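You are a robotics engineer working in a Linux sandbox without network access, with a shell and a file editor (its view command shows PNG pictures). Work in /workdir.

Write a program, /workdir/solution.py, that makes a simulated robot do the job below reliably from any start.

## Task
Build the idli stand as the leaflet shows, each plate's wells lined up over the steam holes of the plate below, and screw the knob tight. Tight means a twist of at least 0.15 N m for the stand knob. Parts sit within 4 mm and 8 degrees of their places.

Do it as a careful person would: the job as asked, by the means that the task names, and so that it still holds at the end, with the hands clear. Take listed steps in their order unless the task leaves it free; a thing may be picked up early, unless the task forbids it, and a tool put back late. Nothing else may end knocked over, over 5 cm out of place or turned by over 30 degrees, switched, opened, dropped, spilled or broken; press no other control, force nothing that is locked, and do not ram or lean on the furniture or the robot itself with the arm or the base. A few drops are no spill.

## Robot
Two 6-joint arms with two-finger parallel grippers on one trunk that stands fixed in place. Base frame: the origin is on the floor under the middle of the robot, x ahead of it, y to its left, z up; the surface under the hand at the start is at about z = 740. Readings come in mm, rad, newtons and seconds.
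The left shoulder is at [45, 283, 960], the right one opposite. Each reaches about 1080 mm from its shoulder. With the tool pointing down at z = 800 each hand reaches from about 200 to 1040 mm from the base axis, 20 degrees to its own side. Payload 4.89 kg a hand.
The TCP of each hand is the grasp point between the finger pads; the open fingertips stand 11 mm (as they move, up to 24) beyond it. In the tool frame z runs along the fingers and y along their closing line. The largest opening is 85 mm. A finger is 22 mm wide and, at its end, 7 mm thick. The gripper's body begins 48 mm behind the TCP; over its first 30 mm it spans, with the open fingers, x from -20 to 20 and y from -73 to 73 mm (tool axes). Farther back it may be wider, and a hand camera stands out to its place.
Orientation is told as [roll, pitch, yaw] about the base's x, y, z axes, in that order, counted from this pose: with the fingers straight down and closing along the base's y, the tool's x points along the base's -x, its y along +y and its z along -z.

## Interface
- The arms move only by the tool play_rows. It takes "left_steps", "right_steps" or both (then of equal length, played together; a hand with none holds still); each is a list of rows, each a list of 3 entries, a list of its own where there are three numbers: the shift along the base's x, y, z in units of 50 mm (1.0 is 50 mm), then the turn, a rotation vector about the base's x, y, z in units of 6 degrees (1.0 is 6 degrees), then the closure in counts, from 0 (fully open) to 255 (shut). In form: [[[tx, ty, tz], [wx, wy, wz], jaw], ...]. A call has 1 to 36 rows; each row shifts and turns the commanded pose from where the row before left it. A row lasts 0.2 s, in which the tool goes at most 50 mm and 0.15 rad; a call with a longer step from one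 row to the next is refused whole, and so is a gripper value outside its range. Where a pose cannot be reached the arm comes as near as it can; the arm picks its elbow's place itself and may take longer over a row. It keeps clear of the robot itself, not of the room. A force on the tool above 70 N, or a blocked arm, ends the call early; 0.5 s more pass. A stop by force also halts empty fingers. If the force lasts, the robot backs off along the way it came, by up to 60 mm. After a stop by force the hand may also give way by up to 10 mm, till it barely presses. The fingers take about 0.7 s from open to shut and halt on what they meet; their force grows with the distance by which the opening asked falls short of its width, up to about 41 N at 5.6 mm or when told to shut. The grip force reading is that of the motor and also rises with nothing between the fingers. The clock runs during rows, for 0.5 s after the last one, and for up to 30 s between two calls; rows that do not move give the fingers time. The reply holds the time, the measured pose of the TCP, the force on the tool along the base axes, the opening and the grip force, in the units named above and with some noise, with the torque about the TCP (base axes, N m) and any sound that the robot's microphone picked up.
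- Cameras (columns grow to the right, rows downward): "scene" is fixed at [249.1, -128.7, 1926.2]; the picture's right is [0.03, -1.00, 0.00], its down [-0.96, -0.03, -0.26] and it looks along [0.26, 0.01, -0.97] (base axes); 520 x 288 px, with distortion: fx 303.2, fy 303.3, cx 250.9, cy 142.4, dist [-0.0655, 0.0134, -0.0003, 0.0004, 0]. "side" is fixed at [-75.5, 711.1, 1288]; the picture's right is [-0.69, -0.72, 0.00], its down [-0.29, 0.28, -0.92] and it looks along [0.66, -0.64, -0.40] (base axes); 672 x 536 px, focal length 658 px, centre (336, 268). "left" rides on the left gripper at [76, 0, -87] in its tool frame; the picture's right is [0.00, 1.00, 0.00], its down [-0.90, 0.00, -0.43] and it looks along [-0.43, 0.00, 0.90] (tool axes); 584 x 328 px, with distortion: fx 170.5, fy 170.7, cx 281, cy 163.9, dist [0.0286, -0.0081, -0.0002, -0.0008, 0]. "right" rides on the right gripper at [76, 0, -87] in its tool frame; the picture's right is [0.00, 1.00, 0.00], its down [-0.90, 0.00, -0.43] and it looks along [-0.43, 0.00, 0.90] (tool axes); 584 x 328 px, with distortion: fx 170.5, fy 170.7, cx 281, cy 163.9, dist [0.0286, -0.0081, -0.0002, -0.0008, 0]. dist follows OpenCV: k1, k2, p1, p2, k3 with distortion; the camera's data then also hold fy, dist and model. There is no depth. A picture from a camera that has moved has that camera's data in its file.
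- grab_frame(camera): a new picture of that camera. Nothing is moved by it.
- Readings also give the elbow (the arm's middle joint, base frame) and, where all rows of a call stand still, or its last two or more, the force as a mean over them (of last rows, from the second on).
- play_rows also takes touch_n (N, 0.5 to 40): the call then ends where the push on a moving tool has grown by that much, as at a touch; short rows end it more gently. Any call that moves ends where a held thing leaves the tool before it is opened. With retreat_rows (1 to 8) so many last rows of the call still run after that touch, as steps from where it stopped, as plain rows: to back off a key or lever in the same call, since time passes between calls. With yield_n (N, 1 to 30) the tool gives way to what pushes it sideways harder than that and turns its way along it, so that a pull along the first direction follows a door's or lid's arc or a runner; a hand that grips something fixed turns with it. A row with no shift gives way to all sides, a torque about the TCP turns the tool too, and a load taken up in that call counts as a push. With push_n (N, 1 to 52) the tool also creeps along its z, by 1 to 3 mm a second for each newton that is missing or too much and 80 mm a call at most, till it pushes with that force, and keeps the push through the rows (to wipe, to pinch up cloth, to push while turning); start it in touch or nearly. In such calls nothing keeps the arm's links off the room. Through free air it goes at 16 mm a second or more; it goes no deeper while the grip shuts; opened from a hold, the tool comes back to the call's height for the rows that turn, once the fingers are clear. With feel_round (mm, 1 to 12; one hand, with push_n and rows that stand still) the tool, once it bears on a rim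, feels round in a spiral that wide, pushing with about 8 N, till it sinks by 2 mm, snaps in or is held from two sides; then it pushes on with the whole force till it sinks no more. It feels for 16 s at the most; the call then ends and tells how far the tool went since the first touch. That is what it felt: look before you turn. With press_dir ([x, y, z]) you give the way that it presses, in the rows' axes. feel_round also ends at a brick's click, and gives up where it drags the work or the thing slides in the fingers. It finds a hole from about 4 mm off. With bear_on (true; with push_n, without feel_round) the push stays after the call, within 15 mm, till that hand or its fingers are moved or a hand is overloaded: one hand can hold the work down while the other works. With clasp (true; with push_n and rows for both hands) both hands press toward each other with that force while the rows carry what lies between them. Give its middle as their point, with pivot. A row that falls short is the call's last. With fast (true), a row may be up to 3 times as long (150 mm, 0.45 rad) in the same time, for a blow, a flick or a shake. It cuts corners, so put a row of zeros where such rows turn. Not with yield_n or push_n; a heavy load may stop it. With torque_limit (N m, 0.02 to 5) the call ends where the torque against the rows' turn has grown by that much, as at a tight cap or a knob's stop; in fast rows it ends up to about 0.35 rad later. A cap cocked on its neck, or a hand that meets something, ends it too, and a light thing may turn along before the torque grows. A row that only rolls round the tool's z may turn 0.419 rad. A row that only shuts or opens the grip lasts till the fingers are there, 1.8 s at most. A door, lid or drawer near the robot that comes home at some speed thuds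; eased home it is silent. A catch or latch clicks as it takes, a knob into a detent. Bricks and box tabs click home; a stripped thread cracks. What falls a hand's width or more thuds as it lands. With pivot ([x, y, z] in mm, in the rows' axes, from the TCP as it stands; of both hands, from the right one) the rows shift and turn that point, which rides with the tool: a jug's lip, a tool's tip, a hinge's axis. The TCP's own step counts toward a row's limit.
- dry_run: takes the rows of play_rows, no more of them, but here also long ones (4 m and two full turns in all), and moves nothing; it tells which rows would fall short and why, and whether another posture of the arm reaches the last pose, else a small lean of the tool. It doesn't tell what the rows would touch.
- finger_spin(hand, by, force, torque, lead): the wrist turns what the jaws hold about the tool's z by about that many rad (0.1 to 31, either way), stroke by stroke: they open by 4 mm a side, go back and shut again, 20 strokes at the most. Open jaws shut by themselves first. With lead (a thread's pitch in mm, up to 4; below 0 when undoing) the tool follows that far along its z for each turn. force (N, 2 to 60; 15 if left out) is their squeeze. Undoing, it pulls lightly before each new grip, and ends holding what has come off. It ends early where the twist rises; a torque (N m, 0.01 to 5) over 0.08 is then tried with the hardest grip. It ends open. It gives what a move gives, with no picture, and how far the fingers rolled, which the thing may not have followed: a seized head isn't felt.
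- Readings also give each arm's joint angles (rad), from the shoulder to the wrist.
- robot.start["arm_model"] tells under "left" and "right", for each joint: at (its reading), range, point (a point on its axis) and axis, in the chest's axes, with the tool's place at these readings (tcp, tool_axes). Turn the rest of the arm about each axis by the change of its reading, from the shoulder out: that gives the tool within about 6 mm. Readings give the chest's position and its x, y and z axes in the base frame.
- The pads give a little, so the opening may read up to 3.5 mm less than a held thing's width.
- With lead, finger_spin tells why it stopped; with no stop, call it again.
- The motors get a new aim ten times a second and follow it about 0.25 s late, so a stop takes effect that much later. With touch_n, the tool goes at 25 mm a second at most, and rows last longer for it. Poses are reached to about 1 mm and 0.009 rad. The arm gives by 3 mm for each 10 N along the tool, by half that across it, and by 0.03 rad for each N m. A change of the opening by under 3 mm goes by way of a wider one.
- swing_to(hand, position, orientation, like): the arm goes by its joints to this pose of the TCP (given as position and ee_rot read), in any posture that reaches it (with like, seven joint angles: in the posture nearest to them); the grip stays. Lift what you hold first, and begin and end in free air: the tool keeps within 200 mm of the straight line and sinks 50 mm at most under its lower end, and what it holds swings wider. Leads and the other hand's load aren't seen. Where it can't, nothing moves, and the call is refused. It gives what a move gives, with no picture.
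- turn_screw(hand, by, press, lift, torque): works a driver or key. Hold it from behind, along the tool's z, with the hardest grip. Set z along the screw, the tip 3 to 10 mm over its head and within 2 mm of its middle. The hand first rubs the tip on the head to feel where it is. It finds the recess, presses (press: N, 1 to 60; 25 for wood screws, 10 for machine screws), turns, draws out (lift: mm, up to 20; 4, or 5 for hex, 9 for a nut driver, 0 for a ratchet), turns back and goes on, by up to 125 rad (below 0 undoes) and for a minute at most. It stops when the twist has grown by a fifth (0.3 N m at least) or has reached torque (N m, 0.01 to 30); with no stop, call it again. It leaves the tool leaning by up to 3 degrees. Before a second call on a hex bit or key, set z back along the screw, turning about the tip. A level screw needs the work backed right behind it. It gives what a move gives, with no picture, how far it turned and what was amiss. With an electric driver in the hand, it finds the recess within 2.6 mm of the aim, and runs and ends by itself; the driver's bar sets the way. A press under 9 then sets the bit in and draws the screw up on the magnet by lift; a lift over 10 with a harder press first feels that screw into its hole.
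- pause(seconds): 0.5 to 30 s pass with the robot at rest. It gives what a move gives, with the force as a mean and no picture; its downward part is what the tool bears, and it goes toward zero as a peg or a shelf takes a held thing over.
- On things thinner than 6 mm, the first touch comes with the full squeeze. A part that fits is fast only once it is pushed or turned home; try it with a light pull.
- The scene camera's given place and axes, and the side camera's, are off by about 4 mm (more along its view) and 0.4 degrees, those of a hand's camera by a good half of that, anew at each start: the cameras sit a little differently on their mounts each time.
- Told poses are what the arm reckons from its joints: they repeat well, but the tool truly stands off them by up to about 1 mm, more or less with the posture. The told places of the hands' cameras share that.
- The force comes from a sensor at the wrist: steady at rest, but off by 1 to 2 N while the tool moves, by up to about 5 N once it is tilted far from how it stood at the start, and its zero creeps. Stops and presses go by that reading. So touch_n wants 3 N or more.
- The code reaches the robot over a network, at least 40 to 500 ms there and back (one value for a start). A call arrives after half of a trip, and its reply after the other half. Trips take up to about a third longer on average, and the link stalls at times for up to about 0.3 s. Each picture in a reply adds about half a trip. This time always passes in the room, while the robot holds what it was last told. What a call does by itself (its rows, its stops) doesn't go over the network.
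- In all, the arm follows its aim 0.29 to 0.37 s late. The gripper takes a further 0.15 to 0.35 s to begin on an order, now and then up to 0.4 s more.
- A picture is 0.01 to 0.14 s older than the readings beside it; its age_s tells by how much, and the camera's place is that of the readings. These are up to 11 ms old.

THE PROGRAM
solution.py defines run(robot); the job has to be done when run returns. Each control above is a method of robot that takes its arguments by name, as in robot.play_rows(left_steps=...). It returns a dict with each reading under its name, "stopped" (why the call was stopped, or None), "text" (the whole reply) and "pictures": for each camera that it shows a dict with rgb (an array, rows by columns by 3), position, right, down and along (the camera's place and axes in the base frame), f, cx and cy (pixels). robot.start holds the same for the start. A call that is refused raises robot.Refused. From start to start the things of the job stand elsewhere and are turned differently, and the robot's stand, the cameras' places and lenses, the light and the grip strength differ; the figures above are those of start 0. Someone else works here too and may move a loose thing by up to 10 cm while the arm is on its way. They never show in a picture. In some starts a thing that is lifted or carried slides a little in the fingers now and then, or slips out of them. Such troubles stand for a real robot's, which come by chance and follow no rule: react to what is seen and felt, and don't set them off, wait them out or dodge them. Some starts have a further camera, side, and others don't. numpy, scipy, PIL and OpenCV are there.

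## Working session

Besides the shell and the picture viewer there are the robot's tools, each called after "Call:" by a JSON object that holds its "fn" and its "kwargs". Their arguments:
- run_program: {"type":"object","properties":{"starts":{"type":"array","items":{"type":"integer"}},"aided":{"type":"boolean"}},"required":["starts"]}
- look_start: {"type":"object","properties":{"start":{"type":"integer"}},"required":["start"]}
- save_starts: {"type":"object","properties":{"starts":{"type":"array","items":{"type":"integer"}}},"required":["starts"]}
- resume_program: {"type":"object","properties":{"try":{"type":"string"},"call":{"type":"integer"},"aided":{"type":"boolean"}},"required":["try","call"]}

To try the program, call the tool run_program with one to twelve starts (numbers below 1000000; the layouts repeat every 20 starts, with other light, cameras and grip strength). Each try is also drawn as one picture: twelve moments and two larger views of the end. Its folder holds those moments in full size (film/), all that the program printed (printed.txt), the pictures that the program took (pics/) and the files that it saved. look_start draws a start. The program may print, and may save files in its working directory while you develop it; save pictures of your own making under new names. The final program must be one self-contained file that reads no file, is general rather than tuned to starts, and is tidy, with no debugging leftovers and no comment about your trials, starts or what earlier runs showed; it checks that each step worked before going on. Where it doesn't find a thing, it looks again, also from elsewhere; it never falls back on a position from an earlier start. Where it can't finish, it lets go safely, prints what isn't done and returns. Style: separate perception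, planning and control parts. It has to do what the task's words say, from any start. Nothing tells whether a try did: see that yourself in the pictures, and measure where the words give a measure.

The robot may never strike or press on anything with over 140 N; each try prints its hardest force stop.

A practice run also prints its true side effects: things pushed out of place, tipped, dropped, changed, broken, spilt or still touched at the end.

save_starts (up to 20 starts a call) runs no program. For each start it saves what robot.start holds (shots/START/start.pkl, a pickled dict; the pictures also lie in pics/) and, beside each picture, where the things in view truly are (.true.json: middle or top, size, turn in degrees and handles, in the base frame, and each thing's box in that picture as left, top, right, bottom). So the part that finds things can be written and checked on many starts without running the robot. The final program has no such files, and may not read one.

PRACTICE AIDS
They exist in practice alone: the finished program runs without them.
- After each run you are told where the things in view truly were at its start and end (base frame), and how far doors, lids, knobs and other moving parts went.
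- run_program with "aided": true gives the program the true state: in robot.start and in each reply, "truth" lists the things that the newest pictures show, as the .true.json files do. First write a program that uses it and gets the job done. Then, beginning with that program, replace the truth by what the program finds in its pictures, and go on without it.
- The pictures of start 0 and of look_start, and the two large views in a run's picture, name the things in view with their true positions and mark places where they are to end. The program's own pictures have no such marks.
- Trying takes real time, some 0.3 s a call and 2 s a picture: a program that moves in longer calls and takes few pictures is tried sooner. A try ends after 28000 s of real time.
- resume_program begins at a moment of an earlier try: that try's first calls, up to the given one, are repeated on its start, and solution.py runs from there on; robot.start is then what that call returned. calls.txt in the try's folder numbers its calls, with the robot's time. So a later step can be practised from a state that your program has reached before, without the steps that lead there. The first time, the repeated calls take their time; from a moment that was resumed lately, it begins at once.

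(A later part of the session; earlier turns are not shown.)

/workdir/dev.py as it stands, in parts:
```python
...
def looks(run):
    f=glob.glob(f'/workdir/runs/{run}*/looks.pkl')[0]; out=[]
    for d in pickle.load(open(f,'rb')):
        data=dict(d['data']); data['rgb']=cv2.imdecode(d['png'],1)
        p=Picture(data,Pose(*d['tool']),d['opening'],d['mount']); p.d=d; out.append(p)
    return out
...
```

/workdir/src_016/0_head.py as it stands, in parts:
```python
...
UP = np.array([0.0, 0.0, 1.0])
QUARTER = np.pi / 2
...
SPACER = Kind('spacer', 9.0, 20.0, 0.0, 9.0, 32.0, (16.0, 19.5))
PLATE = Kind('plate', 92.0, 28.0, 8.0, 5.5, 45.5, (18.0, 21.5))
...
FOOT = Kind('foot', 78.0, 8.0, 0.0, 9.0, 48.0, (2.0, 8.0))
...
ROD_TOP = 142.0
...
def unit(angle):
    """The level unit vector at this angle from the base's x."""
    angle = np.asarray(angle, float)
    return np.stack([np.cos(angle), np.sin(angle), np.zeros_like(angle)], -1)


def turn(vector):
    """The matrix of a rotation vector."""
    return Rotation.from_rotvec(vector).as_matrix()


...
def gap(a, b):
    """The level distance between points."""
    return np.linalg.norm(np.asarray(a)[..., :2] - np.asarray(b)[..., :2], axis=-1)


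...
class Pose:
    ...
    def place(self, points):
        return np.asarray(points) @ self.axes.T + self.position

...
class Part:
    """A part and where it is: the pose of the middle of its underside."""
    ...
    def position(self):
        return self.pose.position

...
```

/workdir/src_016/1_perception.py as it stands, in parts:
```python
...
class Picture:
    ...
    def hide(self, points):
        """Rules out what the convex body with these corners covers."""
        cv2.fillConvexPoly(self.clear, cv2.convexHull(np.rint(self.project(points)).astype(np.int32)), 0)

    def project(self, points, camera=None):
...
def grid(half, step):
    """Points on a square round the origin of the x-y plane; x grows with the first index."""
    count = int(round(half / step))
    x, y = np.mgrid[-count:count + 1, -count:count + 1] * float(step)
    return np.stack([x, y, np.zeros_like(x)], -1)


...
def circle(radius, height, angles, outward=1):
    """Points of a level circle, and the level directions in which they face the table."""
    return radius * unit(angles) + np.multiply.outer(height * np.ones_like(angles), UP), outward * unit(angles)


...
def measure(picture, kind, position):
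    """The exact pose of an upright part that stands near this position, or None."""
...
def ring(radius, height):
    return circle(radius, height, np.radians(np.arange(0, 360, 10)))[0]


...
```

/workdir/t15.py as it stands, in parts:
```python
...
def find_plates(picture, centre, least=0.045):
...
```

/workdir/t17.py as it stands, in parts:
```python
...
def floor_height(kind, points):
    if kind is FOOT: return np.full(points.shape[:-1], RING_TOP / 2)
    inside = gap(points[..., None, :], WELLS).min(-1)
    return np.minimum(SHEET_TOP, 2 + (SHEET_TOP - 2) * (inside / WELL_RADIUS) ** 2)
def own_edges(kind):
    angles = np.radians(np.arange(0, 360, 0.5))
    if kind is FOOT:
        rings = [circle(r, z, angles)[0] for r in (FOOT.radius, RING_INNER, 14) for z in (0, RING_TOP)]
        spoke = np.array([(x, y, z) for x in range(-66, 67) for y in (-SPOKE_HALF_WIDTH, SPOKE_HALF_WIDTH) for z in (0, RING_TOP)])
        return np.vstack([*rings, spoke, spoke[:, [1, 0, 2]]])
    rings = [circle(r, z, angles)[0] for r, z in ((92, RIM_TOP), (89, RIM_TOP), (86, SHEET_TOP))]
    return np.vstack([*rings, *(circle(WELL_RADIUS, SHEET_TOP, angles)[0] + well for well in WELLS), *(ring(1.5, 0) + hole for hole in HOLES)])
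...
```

View /workdir/pics/a.png

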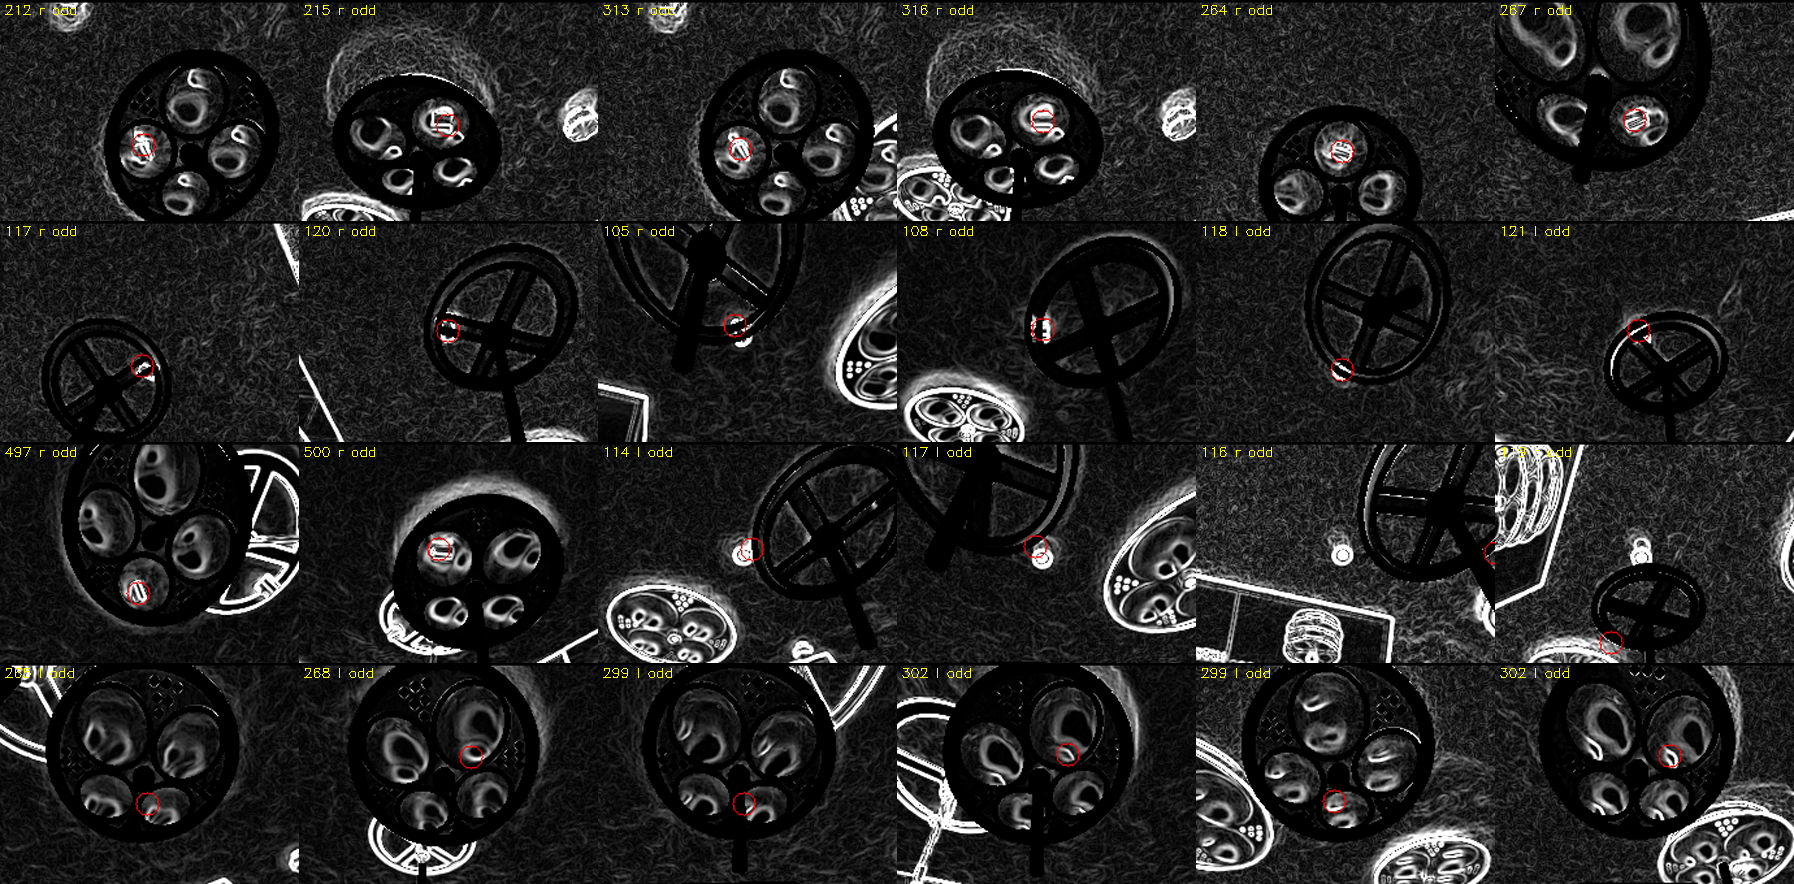

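```bash
cd /workdir && cat > t18.py <<'EOF'
from t17 import *
CAP=float(sys.argv[1]); SIG=float(sys.argv[2]); DIL=int(sys.argv[3])
class Edges:
    def __init__(self, picture, support):
        self.picture = picture
        shade = np.log(picture.green + 15)
        free = picture.clear.copy()
        for pixel in np.rint(picture.project(support.pose.place(own_edges(support.kind)))).astype(int):
            cv2.circle(free, pixel, DIL, 0, -1)
        shade = shade - 0.8*ndimage.gaussian_filter(shade, 2.5)
        self.maps = np.dstack([free * ndimage.gaussian_filter(shade, SIG, order=order) for order in ((0, 1), (1, 0))] + [free])
    def along_outline(self, corners, middles):
        """For a convex body put at each of these nearby places: the sum of the edges along its outline, and its share in view."""
        centre = middles.mean(0)
        hull = cv2.convexHull(self.picture.project(centre + corners).astype(np.float32))[:, 0]
        hull = np.vstack([hull, hull[:1]])
        lengths = np.append(0, np.cumsum(np.linalg.norm(np.diff(hull, axis=0), axis=1)))
        points = np.column_stack([np.interp(np.linspace(0, lengths[-1], 33), lengths, column) for column in hull.T])
        along = np.diff(points, axis=0)
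        normals = along[:, ::-1] * (1, -1) / np.linalg.norm(along, axis=1, keepdims=True)
        pixels = (points[:-1] + along / 2) + (self.picture.project(middles) - self.picture.project(centre))[:, None]
        values = cv2.remap(self.maps, pixels.astype(np.float32), None, cv2.INTER_LINEAR)
        return np.minimum(np.abs((values[..., :2] * normals).sum(-1)) / CAP, 1).mean(1), values[..., 2].mean(1)
def search(pictures, support, kind):
    views = [Edges(p, support) for p in pictures]
    body = np.vstack([ring(9, -10), ring(9, 10)])
    res = []
    cells = grid(90, 18).reshape(-1, 3); r = gap(cells, np.zeros(3))
    for cell in cells[(r > 15) & (r < 88)]:
        points = cell + grid(9, 1.5).reshape(-1, 3)
        middles = support.pose.place(points + (floor_height(support.kind, points) + kind.radius)[..., None] * UP)
        best=[]
        for axes in [np.eye(3)] + [turn(QUARTER * unit(a)) for a in np.radians(np.arange(0, 180, 15))]:
            amount, share = np.sum([v.along_outline(body @ axes.T, middles) for v in views], axis=0)
            score = amount / (share + 0.25 * len(views))
            best.append((score.max(), tuple(middles[score.argmax()])))
        res.append(max(best))
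    res.sort(reverse=True); m=np.array(res[0][1])
    return m, res[0][0], next(s for s,p in res if gap(np.array(p),m)>28)
if __name__=='__main__':
  for s,k,kind in ((46,0,PLATE),(46,8,PLATE),(52,0,PLATE),(43,0,FOOT),(44,0,FOOT),(49,0,FOOT),(44,4,PLATE),(48,0,FOOT),(42,0,FOOT),(40,0,PLATE),(43,8,PLATE),(46,4,PLATE)):
    L=[p for p in looks(f'017_start{s}') if 'odd' in p.d['tag']][k:k+4]
    T=list({tuple(t['centre']):t for p in L for t in p.d['truth']}.values())
    st=np.array(L[0].d['stand'][0]); mid=np.mean([p.tool.position for p in L],0)
    if kind is FOOT: pose=next(filter(None,(measure(p,FOOT,st) for p in L)))
    else: pose=max([q for p in L for q in (find_plates(p,np.array([*mid[:2],740])) or [[]])[0] if gap(q[1].position,mid)<110],key=lambda q:q[0])[1]
    if gap(pose.position,st)<15: st=np.array([*pose.position[:2],740])
    for p in L:
        p.hide(st+np.vstack([ring(5,0 if kind is FOOT else 45),ring(5,ROD_TOP+2)]))
        p.hide(pose.place(np.vstack([ring(15,4),ring(15,8)]) if kind is FOOT else np.vstack([ring(11,17),ring(11,29)])))
    t=time.time(); m,a,b=search(L,Part(kind,pose),SPACER)
    tt=min([t for t in T if 'spacer' in t['name']],key=lambda t:np.linalg.norm(t['centre']-m))
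    print(s,k,kind.name,f'{a:.2f} {b:.2f}',(m-tt['centre']).round(0),f'{time.time()-t:.1f}')
EOF
python3 t18.py 0.08 0.6 2 > a.txt & python3 t18.py 0.05 0.6 1 > b.txt; wait; paste a.txt b.txt | column -t -s$'\t'
```

```text
bash: column: command not found
```

```bash
cd /workdir && paste a.txt b.txt; python3 t18.py 0.12 0.6 1 > a.txt & cd /workdir; python3 t18.py 0.08 0.8 1 > b.txt; wait; echo; paste a.txt b.txt
```

```text
46 0 plate 0.58 0.33 [ 1. -2. -1.] 1.9	46 0 plate 0.67 0.43 [ 1. -2. -1.] 1.8
46 8 plate 0.50 0.28 [ 1. -2. -1.] 1.6	46 8 plate 0.63 0.39 [-0. -0. -0.] 1.6
52 0 plate 0.58 0.23 [-2.  2. -1.] 1.6	52 0 plate 0.67 0.35 [-2.  2. -1.] 1.6
43 0 foot 0.49 0.29 [-0.  2. -1.] 1.6	43 0 foot 0.64 0.44 [-0.  2. -1.] 1.6
44 0 foot 0.53 0.28 [ 1. -1. -2.] 1.5	44 0 foot 0.67 0.44 [ 1. -1. -2.] 1.6
49 0 foot 0.49 0.28 [ 2. -0. -3.] 1.6	49 0 foot 0.64 0.51 [-0. -5. -3.] 1.6
44 4 plate 0.50 0.34 [ 1. -2. -1.] 1.5	44 4 plate 0.60 0.42 [ 1. -2. -1.] 1.6
48 0 foot 0.45 0.29 [-3.  9.  1.] 1.5	48 0 foot 0.56 0.46 [-3.  9.  1.] 1.5
42 0 foot 0.45 0.31 [-6.  9.  1.] 1.6	42 0 foot 0.54 0.44 [-8. 11.  1.] 1.6
40 0 plate 0.30 0.24 [ 35. -22.  14.] 1.5	40 0 plate 0.40 0.40 [175. -57.   9.] 1.5
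43 8 plate 0.37 0.32 [13. -3. 16.] 1.6	43 8 plate 0.44 0.44 [13. -3. 16.] 1.6
46 4 plate 0.38 0.29 [39. 92.  8.] 1.6	46 4 plate 0.46 0.42 [45. 90.  8.] 1.6

46 0 plate 0.47 0.24 [ 1. -2. -1.] 1.5	46 0 plate 0.54 0.31 [ 1. -2. -1.] 1.5
46 8 plate 0.41 0.21 [-0. -2. -0.] 1.5	46 8 plate 0.48 0.29 [-0. -2. -0.] 1.5
52 0 plate 0.47 0.24 [-2.  2. -1.] 1.5	52 0 plate 0.54 0.26 [-2.  2. -1.] 1.5
43 0 foot 0.48 0.20 [-0.  2. -1.] 1.5	43 0 foot 0.54 0.28 [-0.  2. -1.] 1.5
44 0 foot 0.49 0.22 [ 1. -1. -2.] 1.8	44 0 foot 0.56 0.28 [ 1. -1. -2.] 1.7
49 0 foot 0.45 0.26 [-0. -2. -3.] 1.7	49 0 foot 0.50 0.34 [ 0. -3. -3.] 1.7
44 4 plate 0.41 0.29 [ 1. -2. -1.] 1.8	44 4 plate 0.47 0.34 [ 1. -2. -1.] 1.7
48 0 foot 0.38 0.22 [0. 8. 1.] 1.9	48 0 foot 0.43 0.29 [2. 8. 1.] 1.9
42 0 foot 0.38 0.25 [-5. 10.  1.] 1.7	42 0 foot 0.43 0.34 [-5. 10.  1.] 1.7
40 0 plate 0.25 0.19 [ 35. -22.  14.] 1.7	40 0 plate 0.29 0.27 [ 34. -23.  14.] 1.7
43 8 plate 0.32 0.27 [13. -3. 16.] 1.8	43 8 plate 0.37 0.32 [13. -3. 16.] 1.9
46 4 plate 0.32 0.23 [31. 94.  8.] 1.7	46 4 plate 0.38 0.28 [38. 92.  8.] 1.8
```

```bash
cd /workdir && wc -l src/*.py && cat build.sh && cat src/0_head.py && cat src/1_perception.py
```

```text
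  146 src/0_head.py
  411 src/1_perception.py
  444 src/2_planning.py
  127 src/3_control.py
  624 src/4_job.py
 1752 total
cd /workdir; cat src/*.py > solution.py; if [ "$1" != final ]; then cat debug.py >> solution.py; fi; if [ "$1" = drop ]; then cat drop.py >> solution.py; fi; python3 -m py_compile solution.py && wc -l solution.py
"""Builds the idli stand: spacer, plate, spacer, plate, spacer, plate, knob, and screws the knob tight.

Lengths are in mm, angles in rad, all in the base frame unless said otherwise. The file has five parts:
the things' dimensions, perception, planning, control, and the job itself.
"""
from contextlib import suppress
from copy import copy
from dataclasses import dataclass, field
from itertools import combinations, islice

import cv2
import numpy as np
from scipy import ndimage
from scipy.optimize import least_squares, minimize
from scipy.spatial.transform import Rotation

# ======================================================================================================
# The things of the job
# ======================================================================================================

UP = np.array([0.0, 0.0, 1.0])
QUARTER = np.pi / 2
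TABLE_GUESS = 740.0


@dataclass(frozen=True)
class Kind:
    """A kind of part. Heights count from the table when the part stands on it."""
    name: str
    radius: float
    height: float
    mouth: float        # where its bore begins
    grip_back: float    # the TCP holds it from this far behind its axis ...
    grip_height: float  # ... and at this height
    widths: tuple       # least and greatest opening while it is held


SPACER = Kind('spacer', 9.0, 20.0, 0.0, 9.0, 32.0, (16.0, 19.5))
PLATE = Kind('plate', 92.0, 28.0, 8.0, 5.5, 45.5, (18.0, 21.5))
KNOB = Kind('knob', 15.5, 27.0, 0.0, 8.0, 33.0, (26.0, 32.5))
FOOT = Kind('foot', 78.0, 8.0, 0.0, 9.0, 48.0, (2.0, 8.0))

BUILD_ORDER = (SPACER, PLATE, SPACER, PLATE, SPACER, PLATE, KNOB)
ROD_TOP = 142.0
RING_INNER, RING_TOP, SPOKE_HALF_WIDTH = 66.0, 4.0, 7.5
SHEET_TOP, RIM_TOP = 17.4, 22.0
HUB = np.array([0.0, 0.0, PLATE.mouth])
KNOB_HEAD_BOTTOM, KNOB_HEAD_TOP, KNOB_HEAD_RADIUS = 12.0, 26.5, 14.5
KNOB_LOBE, KNOB_ACROSS_FLATS = np.pi / 4, 28.7
KNOB_FREE_FALL = 8.5      # the knob goes this far down the rod before its thread takes
LEAFLET_WIDTH, LEAFLET_HEIGHT, LEAFLET_LEAN = 420.0, 265.0, np.radians(26)


def unit(angle):
    """The level unit vector at this angle from the base's x."""
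    angle = np.asarray(angle, float)
    return np.stack([np.cos(angle), np.sin(angle), np.zeros_like(angle)], -1)


def turn(vector):
    """The matrix of a rotation vector."""
    return Rotation.from_rotvec(vector).as_matrix()


def wrap(angle, period=2 * np.pi):
    return (angle + period / 2) % period - period / 2


def gap(a, b):
    """The level distance between points."""
    return np.linalg.norm(np.asarray(a)[..., :2] - np.asarray(b)[..., :2], axis=-1)


# The steam holes in a plate's own frame, whose x runs through a well.
HOLES = np.array([radius * unit(QUARTER * (cluster + 0.5) + np.radians(side)) + SHEET_TOP * UP
                  for cluster in range(4)
                  for radius, side in ((58, 0), (68, -4), (68, 4), (78, -7), (78, 0), (78, 7))])


@dataclass(frozen=True, eq=False)
class Pose:
    position: np.ndarray
    axes: np.ndarray = field(default_factory=lambda: np.eye(3))

    @staticmethod
    def level(position, yaw=0.0):
        return Pose(np.array(position, float), turn(yaw * UP))

    @property
    def yaw(self):
        return np.arctan2(self.axes[1, 0], self.axes[0, 0])

    @property
    def tilt(self):
        return np.arccos(np.clip(self.axes[2, 2], -1, 1))

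    def __matmul__(self, other):
        return Pose(self.place(other.position), self.axes @ other.axes)

    def place(self, points):
        return np.asarray(points) @ self.axes.T + self.position

    def inverse(self):
        return Pose(-self.axes.T @ self.position, self.axes.T)

    def shifted(self, by):
        return Pose(self.position + by, self.axes)

    def at_height(self, z):
        return self.shifted((z - self.position[2]) * UP)

    def nudged(self, change):
        """Shifted and turned along its own axes by six numbers."""
        return self @ Pose(np.asarray(change[:3], float), turn(change[3:]))


def rest_height(kind, axes):
    """How high the middle of a part is when it rests on the table, on an end or on its side."""
    if abs(axes[2, 2]) > 0.5:
        return kind.height / 2
    return KNOB_HEAD_RADIUS if kind is KNOB else kind.radius


@dataclass(eq=False)
class Part:
    """A part and where it is: the pose of the middle of its underside."""
    kind: Kind
    pose: Pose

    @staticmethod
    def resting(kind, spot, axes):
        """A part that rests on the table with its middle over this spot."""
        return Part(kind, Pose(spot + rest_height(kind, axes) * UP - kind.height / 2 * axes[:, 2], axes))

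    @property
    def position(self):
        return self.pose.position

    @property
    def middle(self):
        return self.pose.place(self.kind.height / 2 * UP)

    @property
    def upright(self):
        return self.pose.tilt < 0.05


# ======================================================================================================
# Perception
# ======================================================================================================

class Picture:
    """A hand camera's picture, with what is needed to map the room into it."""

    def __init__(self, data, tool, opening, mount):
        self.data = data
        self.tool = tool
        self.told = Pose(np.array(data['position'], float),
                         np.column_stack([data['right'], data['down'], data['along']]))
        self.camera = self.told.nudged(mount)
        self.red, self.green = (data['rgb'][:, :, channel].astype(np.float32) for channel in (0, 1))
        self.clear = np.zeros(self.red.shape, np.float32)
        self.clear[2:-2, 2:-2] = 1
        finger = opening / 2 + 12
        self.hide(tool.place([(x, side * y, z) for side in (-1, 1)
                              for x, y, z in ((14, finger, 27), (20, finger + 35, -25), (20, 80, -48),
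                                              (20, 80, -70), (-40, 80, -70))]))

    def hide(self, points):
        """Rules out what the convex body with these corners covers."""
        cv2.fillConvexPoly(self.clear, cv2.convexHull(np.rint(self.project(points)).astype(np.int32)), 0)

    def project(self, points, camera=None):
        camera = camera or self.camera
        local = (np.asarray(points, float) - camera.position) @ camera.axes
        x, y = (np.clip(local[..., i] / np.maximum(local[..., 2], 1e-3), -2.1, 2.1) for i in (0, 1))
        k1, k2, p1, p2, k3 = self.data.get('dist', np.zeros(5))
        r2 = np.minimum(x * x + y * y, 4.5)
        gain = 1 + r2 * (k1 + r2 * (k2 + r2 * k3))
        column = x * gain + 2 * p1 * x * y + p2 * (r2 + 2 * x * x)
        row = y * gain + 2 * p2 * x * y + p1 * (r2 + 2 * y * y)
        return np.stack([self.data['f'] * column + self.data['cx'],
                         self.data.get('fy', self.data['f']) * row + self.data['cy']], -1)

    def sample(self, points, *images):
        """Whether each point of a two-dimensional array is in clear view, and the images' values there."""
        pixels = self.project(points).astype(np.float32)
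        seen = cv2.remap(self.clear, pixels, None, cv2.INTER_NEAREST) > 0
        return [seen] + [cv2.remap(image, pixels, None, cv2.INTER_CUBIC, borderMode=cv2.BORDER_REPLICATE)
                         for image in images]

    def grain(self, points):
        """How many mm of a level surface one pixel covers at these points."""
        offset = np.asarray(points) - self.camera.position
        depth = np.maximum(offset @ self.camera.axes[:, 2], 1.0)
        return depth / self.data['f'] * np.sqrt(depth / np.maximum(-offset[..., 2], 1.0))

    def greyness(self):
        """0 on the table's red, 1 on what has no colour, whatever the light."""
        redness = (self.red - self.green) / (self.red + self.green + 8)
        table = redness[(redness > 0.17) & (self.clear > 0)]
        typical = np.median(table) if table.size > 500 else 0.3
        return np.clip((0.85 * typical - redness) / (0.85 * typical - 0.08), 0, 1).astype(np.float32)


def grid(half, step):
    """Points on a square round the origin of the x-y plane; x grows with the first index."""
    count = int(round(half / step))
    x, y = np.mgrid[-count:count + 1, -count:count + 1] * float(step)
    return np.stack([x, y, np.zeros_like(x)], -1)


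def summits(score, least, spacing):
    """The indices of a map's local maxima."""
    return np.argwhere((score > least) & (score == ndimage.maximum_filter(score, spacing)))


def mean_under(kernel, image, seen):
    """The mean of the seen part of a map under a kernel, and the share of the kernel that is seen."""
    kernel = kernel.astype(np.float32) / kernel.sum()
    share = cv2.filter2D(seen.astype(np.float32), -1, kernel, borderType=cv2.BORDER_CONSTANT)
    total = cv2.filter2D((image * seen).astype(np.float32), -1, kernel, borderType=cv2.BORDER_CONSTANT)
    return total / np.maximum(share, 1e-3), share


# ---- Finding parts on the table ----------------------------------------------------------------------

MAP_STEP = 2.0


def annulus(*bands):
    radius = np.linalg.norm(grid(max(outer for _, outer in bands), MAP_STEP), axis=-1)
    return np.any([(inner <= radius) & (radius <= outer) for inner, outer in bands], axis=0)


# For each kind: the height to look at, where it is grey, where the table shows round it,
# the least contrast between the two, and the coarsest pixel that still shows it.
SIGNATURES = {
    PLATE: (RIM_TOP, annulus((0, 20), (82, 92)), annulus((94, 104)), 0.68, 7.0),
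    FOOT: (RING_TOP, annulus((66, 78)), annulus((56, 65), (79, 87)), 0.5, 5.5),
    KNOB: (22.0, annulus((0, 15)), annulus((18, 26)), 0.62, 4.5),
    SPACER: (SPACER.height, annulus((0, 9)), annulus((11, 19)), 0.5, 4.0),
}


@dataclass
class Sighting:
    kind: Kind
    position: np.ndarray
    score: float
    grain: float


def sight_parts(picture, kind, centre, reach, fallen=False):
    """All parts of a kind that the picture shows within reach of a point on the table."""
    height, inside, outside, least, coarsest = SIGNATURES[kind]
    if fallen:
        height, least = 0.7 * height, 0.75 * least
    points = grid(reach + kind.radius + 20, MAP_STEP) + centre + height * UP
    seen, grey, red, green = picture.sample(points, picture.greyness(), picture.red, picture.green)
    (inner, inner_share), (outer, outer_share) = (mean_under(k, grey, seen) for k in (inside, outside))
    grain = picture.grain(points)
    small = kind.radius < 30
    fits = (inner_share > (0.9 if small and not fallen else 0.55)) & (outer_share > 0.45) & (grain < coarsest)
    if small:
        image = green if kind is SPACER else red
        ratio = mean_under(inside, image, seen)[0] / np.maximum(mean_under(outside, image, seen)[0], 1)
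        fits &= (outer < 0.3) & (ratio > 1.2 if kind is SPACER else ratio < 0.95)
    if kind is SPACER and not fallen:
        bore, face = (mean_under(annulus(band), green, seen)[0] for band in ((0, 2), (4, 7.5)))
        fits &= ndimage.binary_dilation(bore < 0.93 * face)
    score = np.where(fits & (gap(points, centre) < reach), inner - outer, 0)
    found = [Sighting(kind, points[i, j] - height * UP, score[i, j], grain[i, j])
             for i, j in summits(score, least, 15)]
    if kind is SPACER:
        found = [s for s in found if not sight_parts(picture, KNOB, s.position, 22)]
    return found


def hidden_by_rod(picture, sighting, foot):
    """Whether the sighting is only the bright rod, seen against the table."""
    rod = picture.project(foot + np.linspace(0, ROD_TOP, 60)[:, None] * UP)
    spot = picture.project(sighting.position + SIGNATURES[sighting.kind][0] * UP)
    return np.linalg.norm(rod - spot, axis=1).min() < 6


def merge_sightings(sightings):
    """One position for each thing that was sighted, the surest first."""
    groups = []
    for sighting in sorted(sightings, key=lambda s: s.grain):
        for group in groups:
            if gap(group[0].position, sighting.position) < max(16, sighting.kind.radius):
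                group.append(sighting)
                break
        else:
            groups.append([sighting])
    groups.sort(key=lambda group: -sum(s.score / s.grain for s in group))
    return [np.average([s.position for s in group], axis=0, weights=[s.score / s.grain ** 3 for s in group])
            for group in groups]


def map_room(pictures, table_z):
    """The table's bounds (least and greatest x and y) and the pose of the leaflet's front edge, or None."""
    step = 4.0
    points = grid(900, step)[85:-45] + (650, 0, table_z)
    total, weight = np.zeros(points.shape[:2]), np.zeros(points.shape[:2])
    for picture in pictures:
        seen, grey = picture.sample(points, picture.greyness())
        trust = seen / picture.grain(points) ** 2
        total += trust * grey
        weight += trust
    seen = weight > 0
    grey = total / np.maximum(weight, 1e-9)
    labels, _ = ndimage.label(ndimage.binary_opening(seen & (grey < 0.5), iterations=3))
    top = points[labels == np.argmax(np.bincount(labels.ravel())[1:]) + 1]
    bounds = top[:, :2].min(0), top[:, :2].max(0)

    best, leaflet = 0.0, None
    for yaw in np.radians(np.arange(-15, 16, 3)):
        depth, along, _ = np.moveaxis(np.abs(grid(LEAFLET_WIDTH / 2 + 60, step) @ turn(yaw * UP) - (10, 0, 0)), -1, 0)
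        front = np.abs((grid(LEAFLET_WIDTH / 2 + 60, step) @ turn(yaw * UP))[..., 0] + 10)
        sheet = mean_under((depth < 9) & (along < LEAFLET_WIDTH / 2), grey, seen)
        before = mean_under((front < 9) & (along < LEAFLET_WIDTH / 2), grey, seen)
        beside = mean_under((depth < 9) & (np.abs(along - LEAFLET_WIDTH / 2 - 25) < 20), grey, seen)
        score = (sheet[0] - np.maximum(before[0], 0.8 * beside[0])) * (sheet[1] > 0.7) * (before[1] > 0.7)
        score *= points[..., 0] < bounds[1][0] - 80
        if score.max() > max(best, 0.5):
            best, leaflet = score.max(), Pose.level(points[np.unravel_index(score.argmax(), score.shape)], yaw)
    return bounds, leaflet


# ---- Measuring parts closely -------------------------------------------------------------------------

def dark_spots(picture, plate, half):
    """A map of how much each place on a plate's sheet looks like a steam hole, its points, and its peaks."""
    step = 0.75
    points = grid(half, step) + SHEET_TOP * UP
    seen, green = picture.sample(plate.place(points), picture.green)
    shade = np.log(np.maximum(green, 0) + 15)
    xx, xy, yy = (ndimage.gaussian_filter(shade, 2.2, order=order) for order in ((2, 0), (1, 1), (0, 2)))
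    hollow = 2.2 ** 2 * ((xx + yy) / 2 - np.hypot((xx - yy) / 2, xy)) * ndimage.binary_erosion(seen, iterations=4)
    bowl = xx + yy
    peaks = []
    for i, j in summits(hollow, 0.006, 7):
        patch = bowl[i - 3:i + 4, j - 3:j + 4]
        weight = np.maximum(patch - 0.55 * patch.max(), 0)
        peaks.append(points[i, j] + step * np.append(np.array(ndimage.center_of_mass(weight)) - 3, 0))
    return np.clip(hollow, 0, 0.04), step, picture.project(plate.place(np.reshape(peaks, (-1, 3))))


def match_holes(picture, plate, spots, tolerance):
    """The holes of a plate in this pose that have a dark spot near them, and those spots' pixels."""
    holes = plate.place(HOLES)
    distance = np.linalg.norm(picture.project(holes)[:, None] - spots[None], axis=2)
    near = distance.min(1) < np.maximum(tolerance / picture.grain(holes), 0.7)
    return HOLES[near], spots[distance.argmin(1)[near]]


ON_A_LEVEL = np.array([0, 0, 0.4, 60, 60, 0])      # how firmly a fit keeps each of a pose's six numbers
IN_THE_HAND = np.array([0, 0, 0, 3, 1, 0])


def measure_plate(picture, guess, reach=18.0, firmness=ON_A_LEVEL):
    """A plate's pose from its steam holes, with the holes used and their pixels; None if it isn't there."""
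    hollow, step, spots = dark_spots(picture, guess, 84 + reach)
    if len(spots) < 6:
        return None
    middle, span = len(hollow) // 2, int(reach / step)
    best, plate = -1.0, None
    for yaw in np.radians(np.arange(-45, 45, 1.5)):
        corners = np.rint((HOLES @ turn(yaw * UP).T)[:, :2] / step).astype(int) + middle - span
        votes = sum(hollow[i:i + 2 * span + 1, j:j + 2 * span + 1] for i, j in corners)
        if votes.max() > best:
            shift = (np.array(np.unravel_index(votes.argmax(), votes.shape)) - span) * step
            best, plate = votes.max(), guess.nudged([*shift, 0, 0, 0, yaw])
    start = plate
    for tolerance in (3.5, 2.5, 1.5, 1.0):
        holes, pixels = match_holes(picture, plate, spots, tolerance)
        if len(holes) < 8:
            return None
        fit = least_squares(lambda change: np.append(picture.project(start.nudged(change).place(holes)) - pixels,
                                                     firmness * change),
                            np.zeros(6), loss='soft_l1', f_scale=0.2, x_scale=[1, 1, 1, 0.01, 0.01, 0.01])
        plate = start.nudged(fit.x)
    return plate, holes, pixels


def plate_on_seat(picture, seat):
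    """The pose of a level plate at a seat's height and no more than a hand's width from it, or None."""
    for reach in (18, 120):
        found = measure_plate(picture, seat, reach)
        if found and abs(found[0].position[2] - seat.position[2]) < 5:
            return found[0]
    return None


def calibrate(views, plate):
    """How the camera sits on its mount, and the plate's pose, from several (picture, holes, pixels)."""
    def errors(x):
        pose = plate.nudged([*x[6:9], 0, 0, x[9]])
        return np.concatenate([(picture.project(pose.place(holes), picture.told.nudged(x[:6])) - pixels).ravel()
                               for picture, holes, pixels in views] + [0.15 * x[:3], 60 * x[3:6]])

    fit = least_squares(errors, np.zeros(10), loss='soft_l1', f_scale=0.3,
                        x_scale=[1, 1, 1, 0.01, 0.01, 0.01, 1, 1, 1, 0.01])
    return fit.x[:6], plate.nudged([*fit.x[6:9], 0, 0, fit.x[9]]), np.sqrt(np.mean(fit.fun ** 2))


def circle(radius, height, angles, outward=1):
    """Points of a level circle, and the level directions in which they face the table."""
    return radius * unit(angles) + np.multiply.outer(height * np.ones_like(angles), UP), outward * unit(angles)


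def outline(kind, pose, eye):
    """A part's edges against the table as seen from the eye: points and their normals, in its own frame."""
    if kind is FOOT:
        angles = np.radians(np.arange(0, 360, 4))
        edges = [circle(FOOT.radius, RING_TOP, angles),
                 circle(RING_INNER, RING_TOP, angles[np.abs(wrap(angles, QUARTER)) > 0.22], -1)]
        for spoke in np.arange(4) * QUARTER:
            for side in (-1, 1):
                normal = side * unit(spoke + QUARTER)
                points = np.arange(26, 60, 6)[:, None] * unit(spoke) + SPOKE_HALF_WIDTH * normal + RING_TOP * UP
                edges.append((points, np.tile(normal, (len(points), 1))))
        return [np.concatenate(column) for column in zip(*edges)]
    angles = np.radians(np.arange(0, 360, 1 if kind is PLATE else 7.5))
    if kind is KNOB:
        facing = unit(angles) @ pose.inverse().place(eye) > KNOB_HEAD_RADIUS
        return circle(KNOB_HEAD_RADIUS, np.where(facing, KNOB_HEAD_BOTTOM, KNOB_HEAD_TOP), angles)
    return circle(kind.radius, RIM_TOP if kind is PLATE else kind.height, angles)


def measure_outline(picture, kind, guess, reaches):
    """A level part's pose from its edges, and the shares of them that fit and that are in view."""
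    image = picture.green - (0.6 if kind is SPACER else 1.0) * picture.red
    pose = guess
    for reach in reaches:
        local, facing = outline(kind, pose, picture.camera.position)
        points, normals = pose.place(local), facing @ pose.axes.T
        blur = max(0.4, 0.6 * np.median(picture.grain(points)))
        steps = np.arange(-reach - 3 * blur, reach + 3 * blur, 0.1)
        seen, profile = picture.sample(points[:, None] + steps[None, :, None] * normals[:, None], image)
        drop = -ndimage.gaussian_filter1d(profile, blur / 0.1, axis=1, order=1) * (np.abs(steps) <= reach)
        offsets, strength, seen = steps[drop.argmax(1)], drop.max(1) * blur / 0.1, seen.all(1)
        usable = seen & (strength > 3.0)
        if usable.sum() < 12:
            return pose, 0.0, seen.mean()
        spin = np.cross(local, facing)[:, 2]
        model = np.column_stack([facing[:, :2], spin, np.ones(len(spin))])[usable]
        fit = least_squares(lambda x: np.append(model @ x - offsets[usable], [0.1 * x[0], 0.1 * x[1], x[2], x[3]]),
                            np.zeros(4), loss='cauchy', f_scale=max(0.5, reach / 4))
        pose = pose.nudged([*fit.x[:2], 0, 0, 0, fit.x[2]])
    return pose, np.sum(np.abs(fit.fun[:-4]) < 1.2) / seen.sum(), seen.mean()


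def spoke_direction(picture, position):
    angles = np.radians(np.arange(360))
    points = position + RING_TOP * UP + np.arange(26, 60, 4)[:, None, None] * unit(angles)
    seen, grey = picture.sample(points, picture.greyness())
    return np.angle(np.sum(seen * (grey - grey[seen].mean()) * np.exp(4j * angles))) / 4


def measure(picture, kind, position):
    """The exact pose of an upright part that stands near this position, or None."""
    if kind is PLATE:
        found = measure_plate(picture, Pose.level(position))
        return found and Pose.level([*found[0].position[:2], position[2]], found[0].yaw)
    yaw = spoke_direction(picture, position) if kind is FOOT else 0.0
    pose, fitting, seen = measure_outline(picture, kind, Pose.level(position, yaw), (6, 4, 2.5, 2))
    return pose if fitting > 0.55 and seen > 0.4 else None


def stands_at(picture, part):
    """Whether a close picture shows a part just where it is thought to be."""
    if part.kind is not KNOB:
        pose = measure(picture, part.kind, part.position)
        return bool(pose) and gap(pose.position, part.position) < 5
    across = np.array([-24, -9, 0, 9, 24])[:, None, None] * picture.camera.axes[:, 0]
    points = part.position + KNOB_HEAD_TOP * UP + across + grid(2, 1).reshape(1, -1, 3)
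    redness = picture.sample(points, picture.red - picture.green)[1].mean(1)
    return redness[1:4].max() < 0.4 * redness[[0, 4]].max() and redness[[0, 4]].min() > redness[1:4].max()


# ---- Telling how a small part lies -------------------------------------------------------------------

def ring(radius, height):
    return circle(radius, height, np.radians(np.arange(0, 360, 10)))[0]


KNOB_PIECES = (np.vstack([ring(8.7, 0), ring(8.7, 10)]), np.vstack([ring(8.7, 10), ring(14.7, 13), ring(14.7, 26.5)]))


def shown_pieces(part, eye):
    """The corners of the convex pieces of a small part that stand out against the table."""
    if part.kind is KNOB:
        return [part.pose.place(piece) for piece in KNOB_PIECES]
    ends = part.pose.place([ring(SPACER.radius, 0), ring(SPACER.radius, SPACER.height)])
    if abs(part.pose.axes[2, 2]) > 0.5:
        return [ends[np.argmax(ends[:, 0, 2])]]
    normals = ring(1, 0) @ part.pose.axes.T      # bright steel is grey only where it doesn't mirror the table
    ray = (part.middle - eye) / np.linalg.norm(part.middle - eye)
    facing = normals @ ray
    return [ends[:, (facing < 0.05) & (ray[2] - 2 * facing * normals[:, 2] > -0.3)].reshape(-1, 3)]


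class Silhouette:
    """The piece of a picture round a small part, as a map of what is part and what is table."""
    FINER = 3

    def __init__(self, picture, kind, spot):
        self.picture = picture
        corners = picture.project(spot + np.vstack([ring(kind.radius + 17, 0), ring(kind.radius + 17, kind.height)]))
        self.origin = np.clip(corners.min(0), 0, np.array(picture.red.shape[::-1]) - 4).astype(int)
        far = np.maximum(corners.max(0).astype(int), self.origin + 4)
        window = np.s_[self.origin[1]:far[1], self.origin[0]:far[0]]
        self.seen = picture.clear[window]
        if kind is KNOB:
            redness = cv2.GaussianBlur(picture.red - picture.green, (0, 0), 0.7)[window]
            table = max(np.percentile(redness, 75), 10)
            self.cover = np.clip((0.45 * table - redness) / (0.25 * table), 0, 1)
            self.cover *= picture.green[window] < 2 * np.percentile(picture.green[window], 40)
        else:
            self.cover = picture.greyness()[window]

    def agreement(self, part):
        """What the part in this pose and the map have in common, and what they cover in all."""
        height, width = self.cover.shape
        mask = np.zeros((height * self.FINER, width * self.FINER), np.uint8)
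        for piece in shown_pieces(part, self.picture.camera.position):
            pixels = (self.picture.project(piece) - self.origin + 0.5) * self.FINER - 0.5
            cv2.fillConvexPoly(mask, cv2.convexHull(np.rint(pixels * 16).astype(np.int32)), 255, cv2.LINE_8, 4)
        drawn = cv2.resize(mask, (width, height), interpolation=cv2.INTER_AREA).astype(np.float32) / 255
        near = self.seen * (cv2.blur(drawn, (9, 9)) > 0)
        return 2 * np.sum(near * drawn * self.cover), np.sum(near * (drawn ** 2 + self.cover ** 2))


def fit_small_part(pictures, kind, spot):
    """The resting poses of a spacer or knob near a spot that fit the pictures: (fit from 0 to 1, part), best first."""
    views = [Silhouette(picture, kind, spot) for picture in pictures]

    def placed(x, tilt):
        return Part.resting(kind, spot + (x[0], x[1], 0), turn(x[2] / 10 * UP) @ turn([0, tilt, 0]))

    def misfit(x, tilt):
        shared, covered = np.sum([view.agreement(placed(x, tilt)) for view in views], axis=0)
        return 1 - shared / (covered + 10)

    results = []
    for tilt in (0, QUARTER, np.pi) if kind is KNOB else (0, QUARTER):
        headings = np.arange(0, 2 * np.pi if kind is KNOB else np.pi, np.pi / 4) if tilt == QUARTER else [0]
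        starts = [min(((x, y, 10 * heading) for x in (-6, 0, 6) for y in (-6, 0, 6)), key=lambda x: misfit(x, tilt))
                  for heading in headings]
        best = min((minimize(misfit, start, (tilt,), 'Nelder-Mead', options=dict(
            initial_simplex=start + 2.5 * np.eye(4, 3), xatol=0.1, fatol=0.001)) for start in starts),
            key=lambda fit: fit.fun)
        results.append((1 - best.fun, placed(best.x * (1, 1, tilt == QUARTER), tilt)))
    return sorted(results, key=lambda result: -result[0])
```

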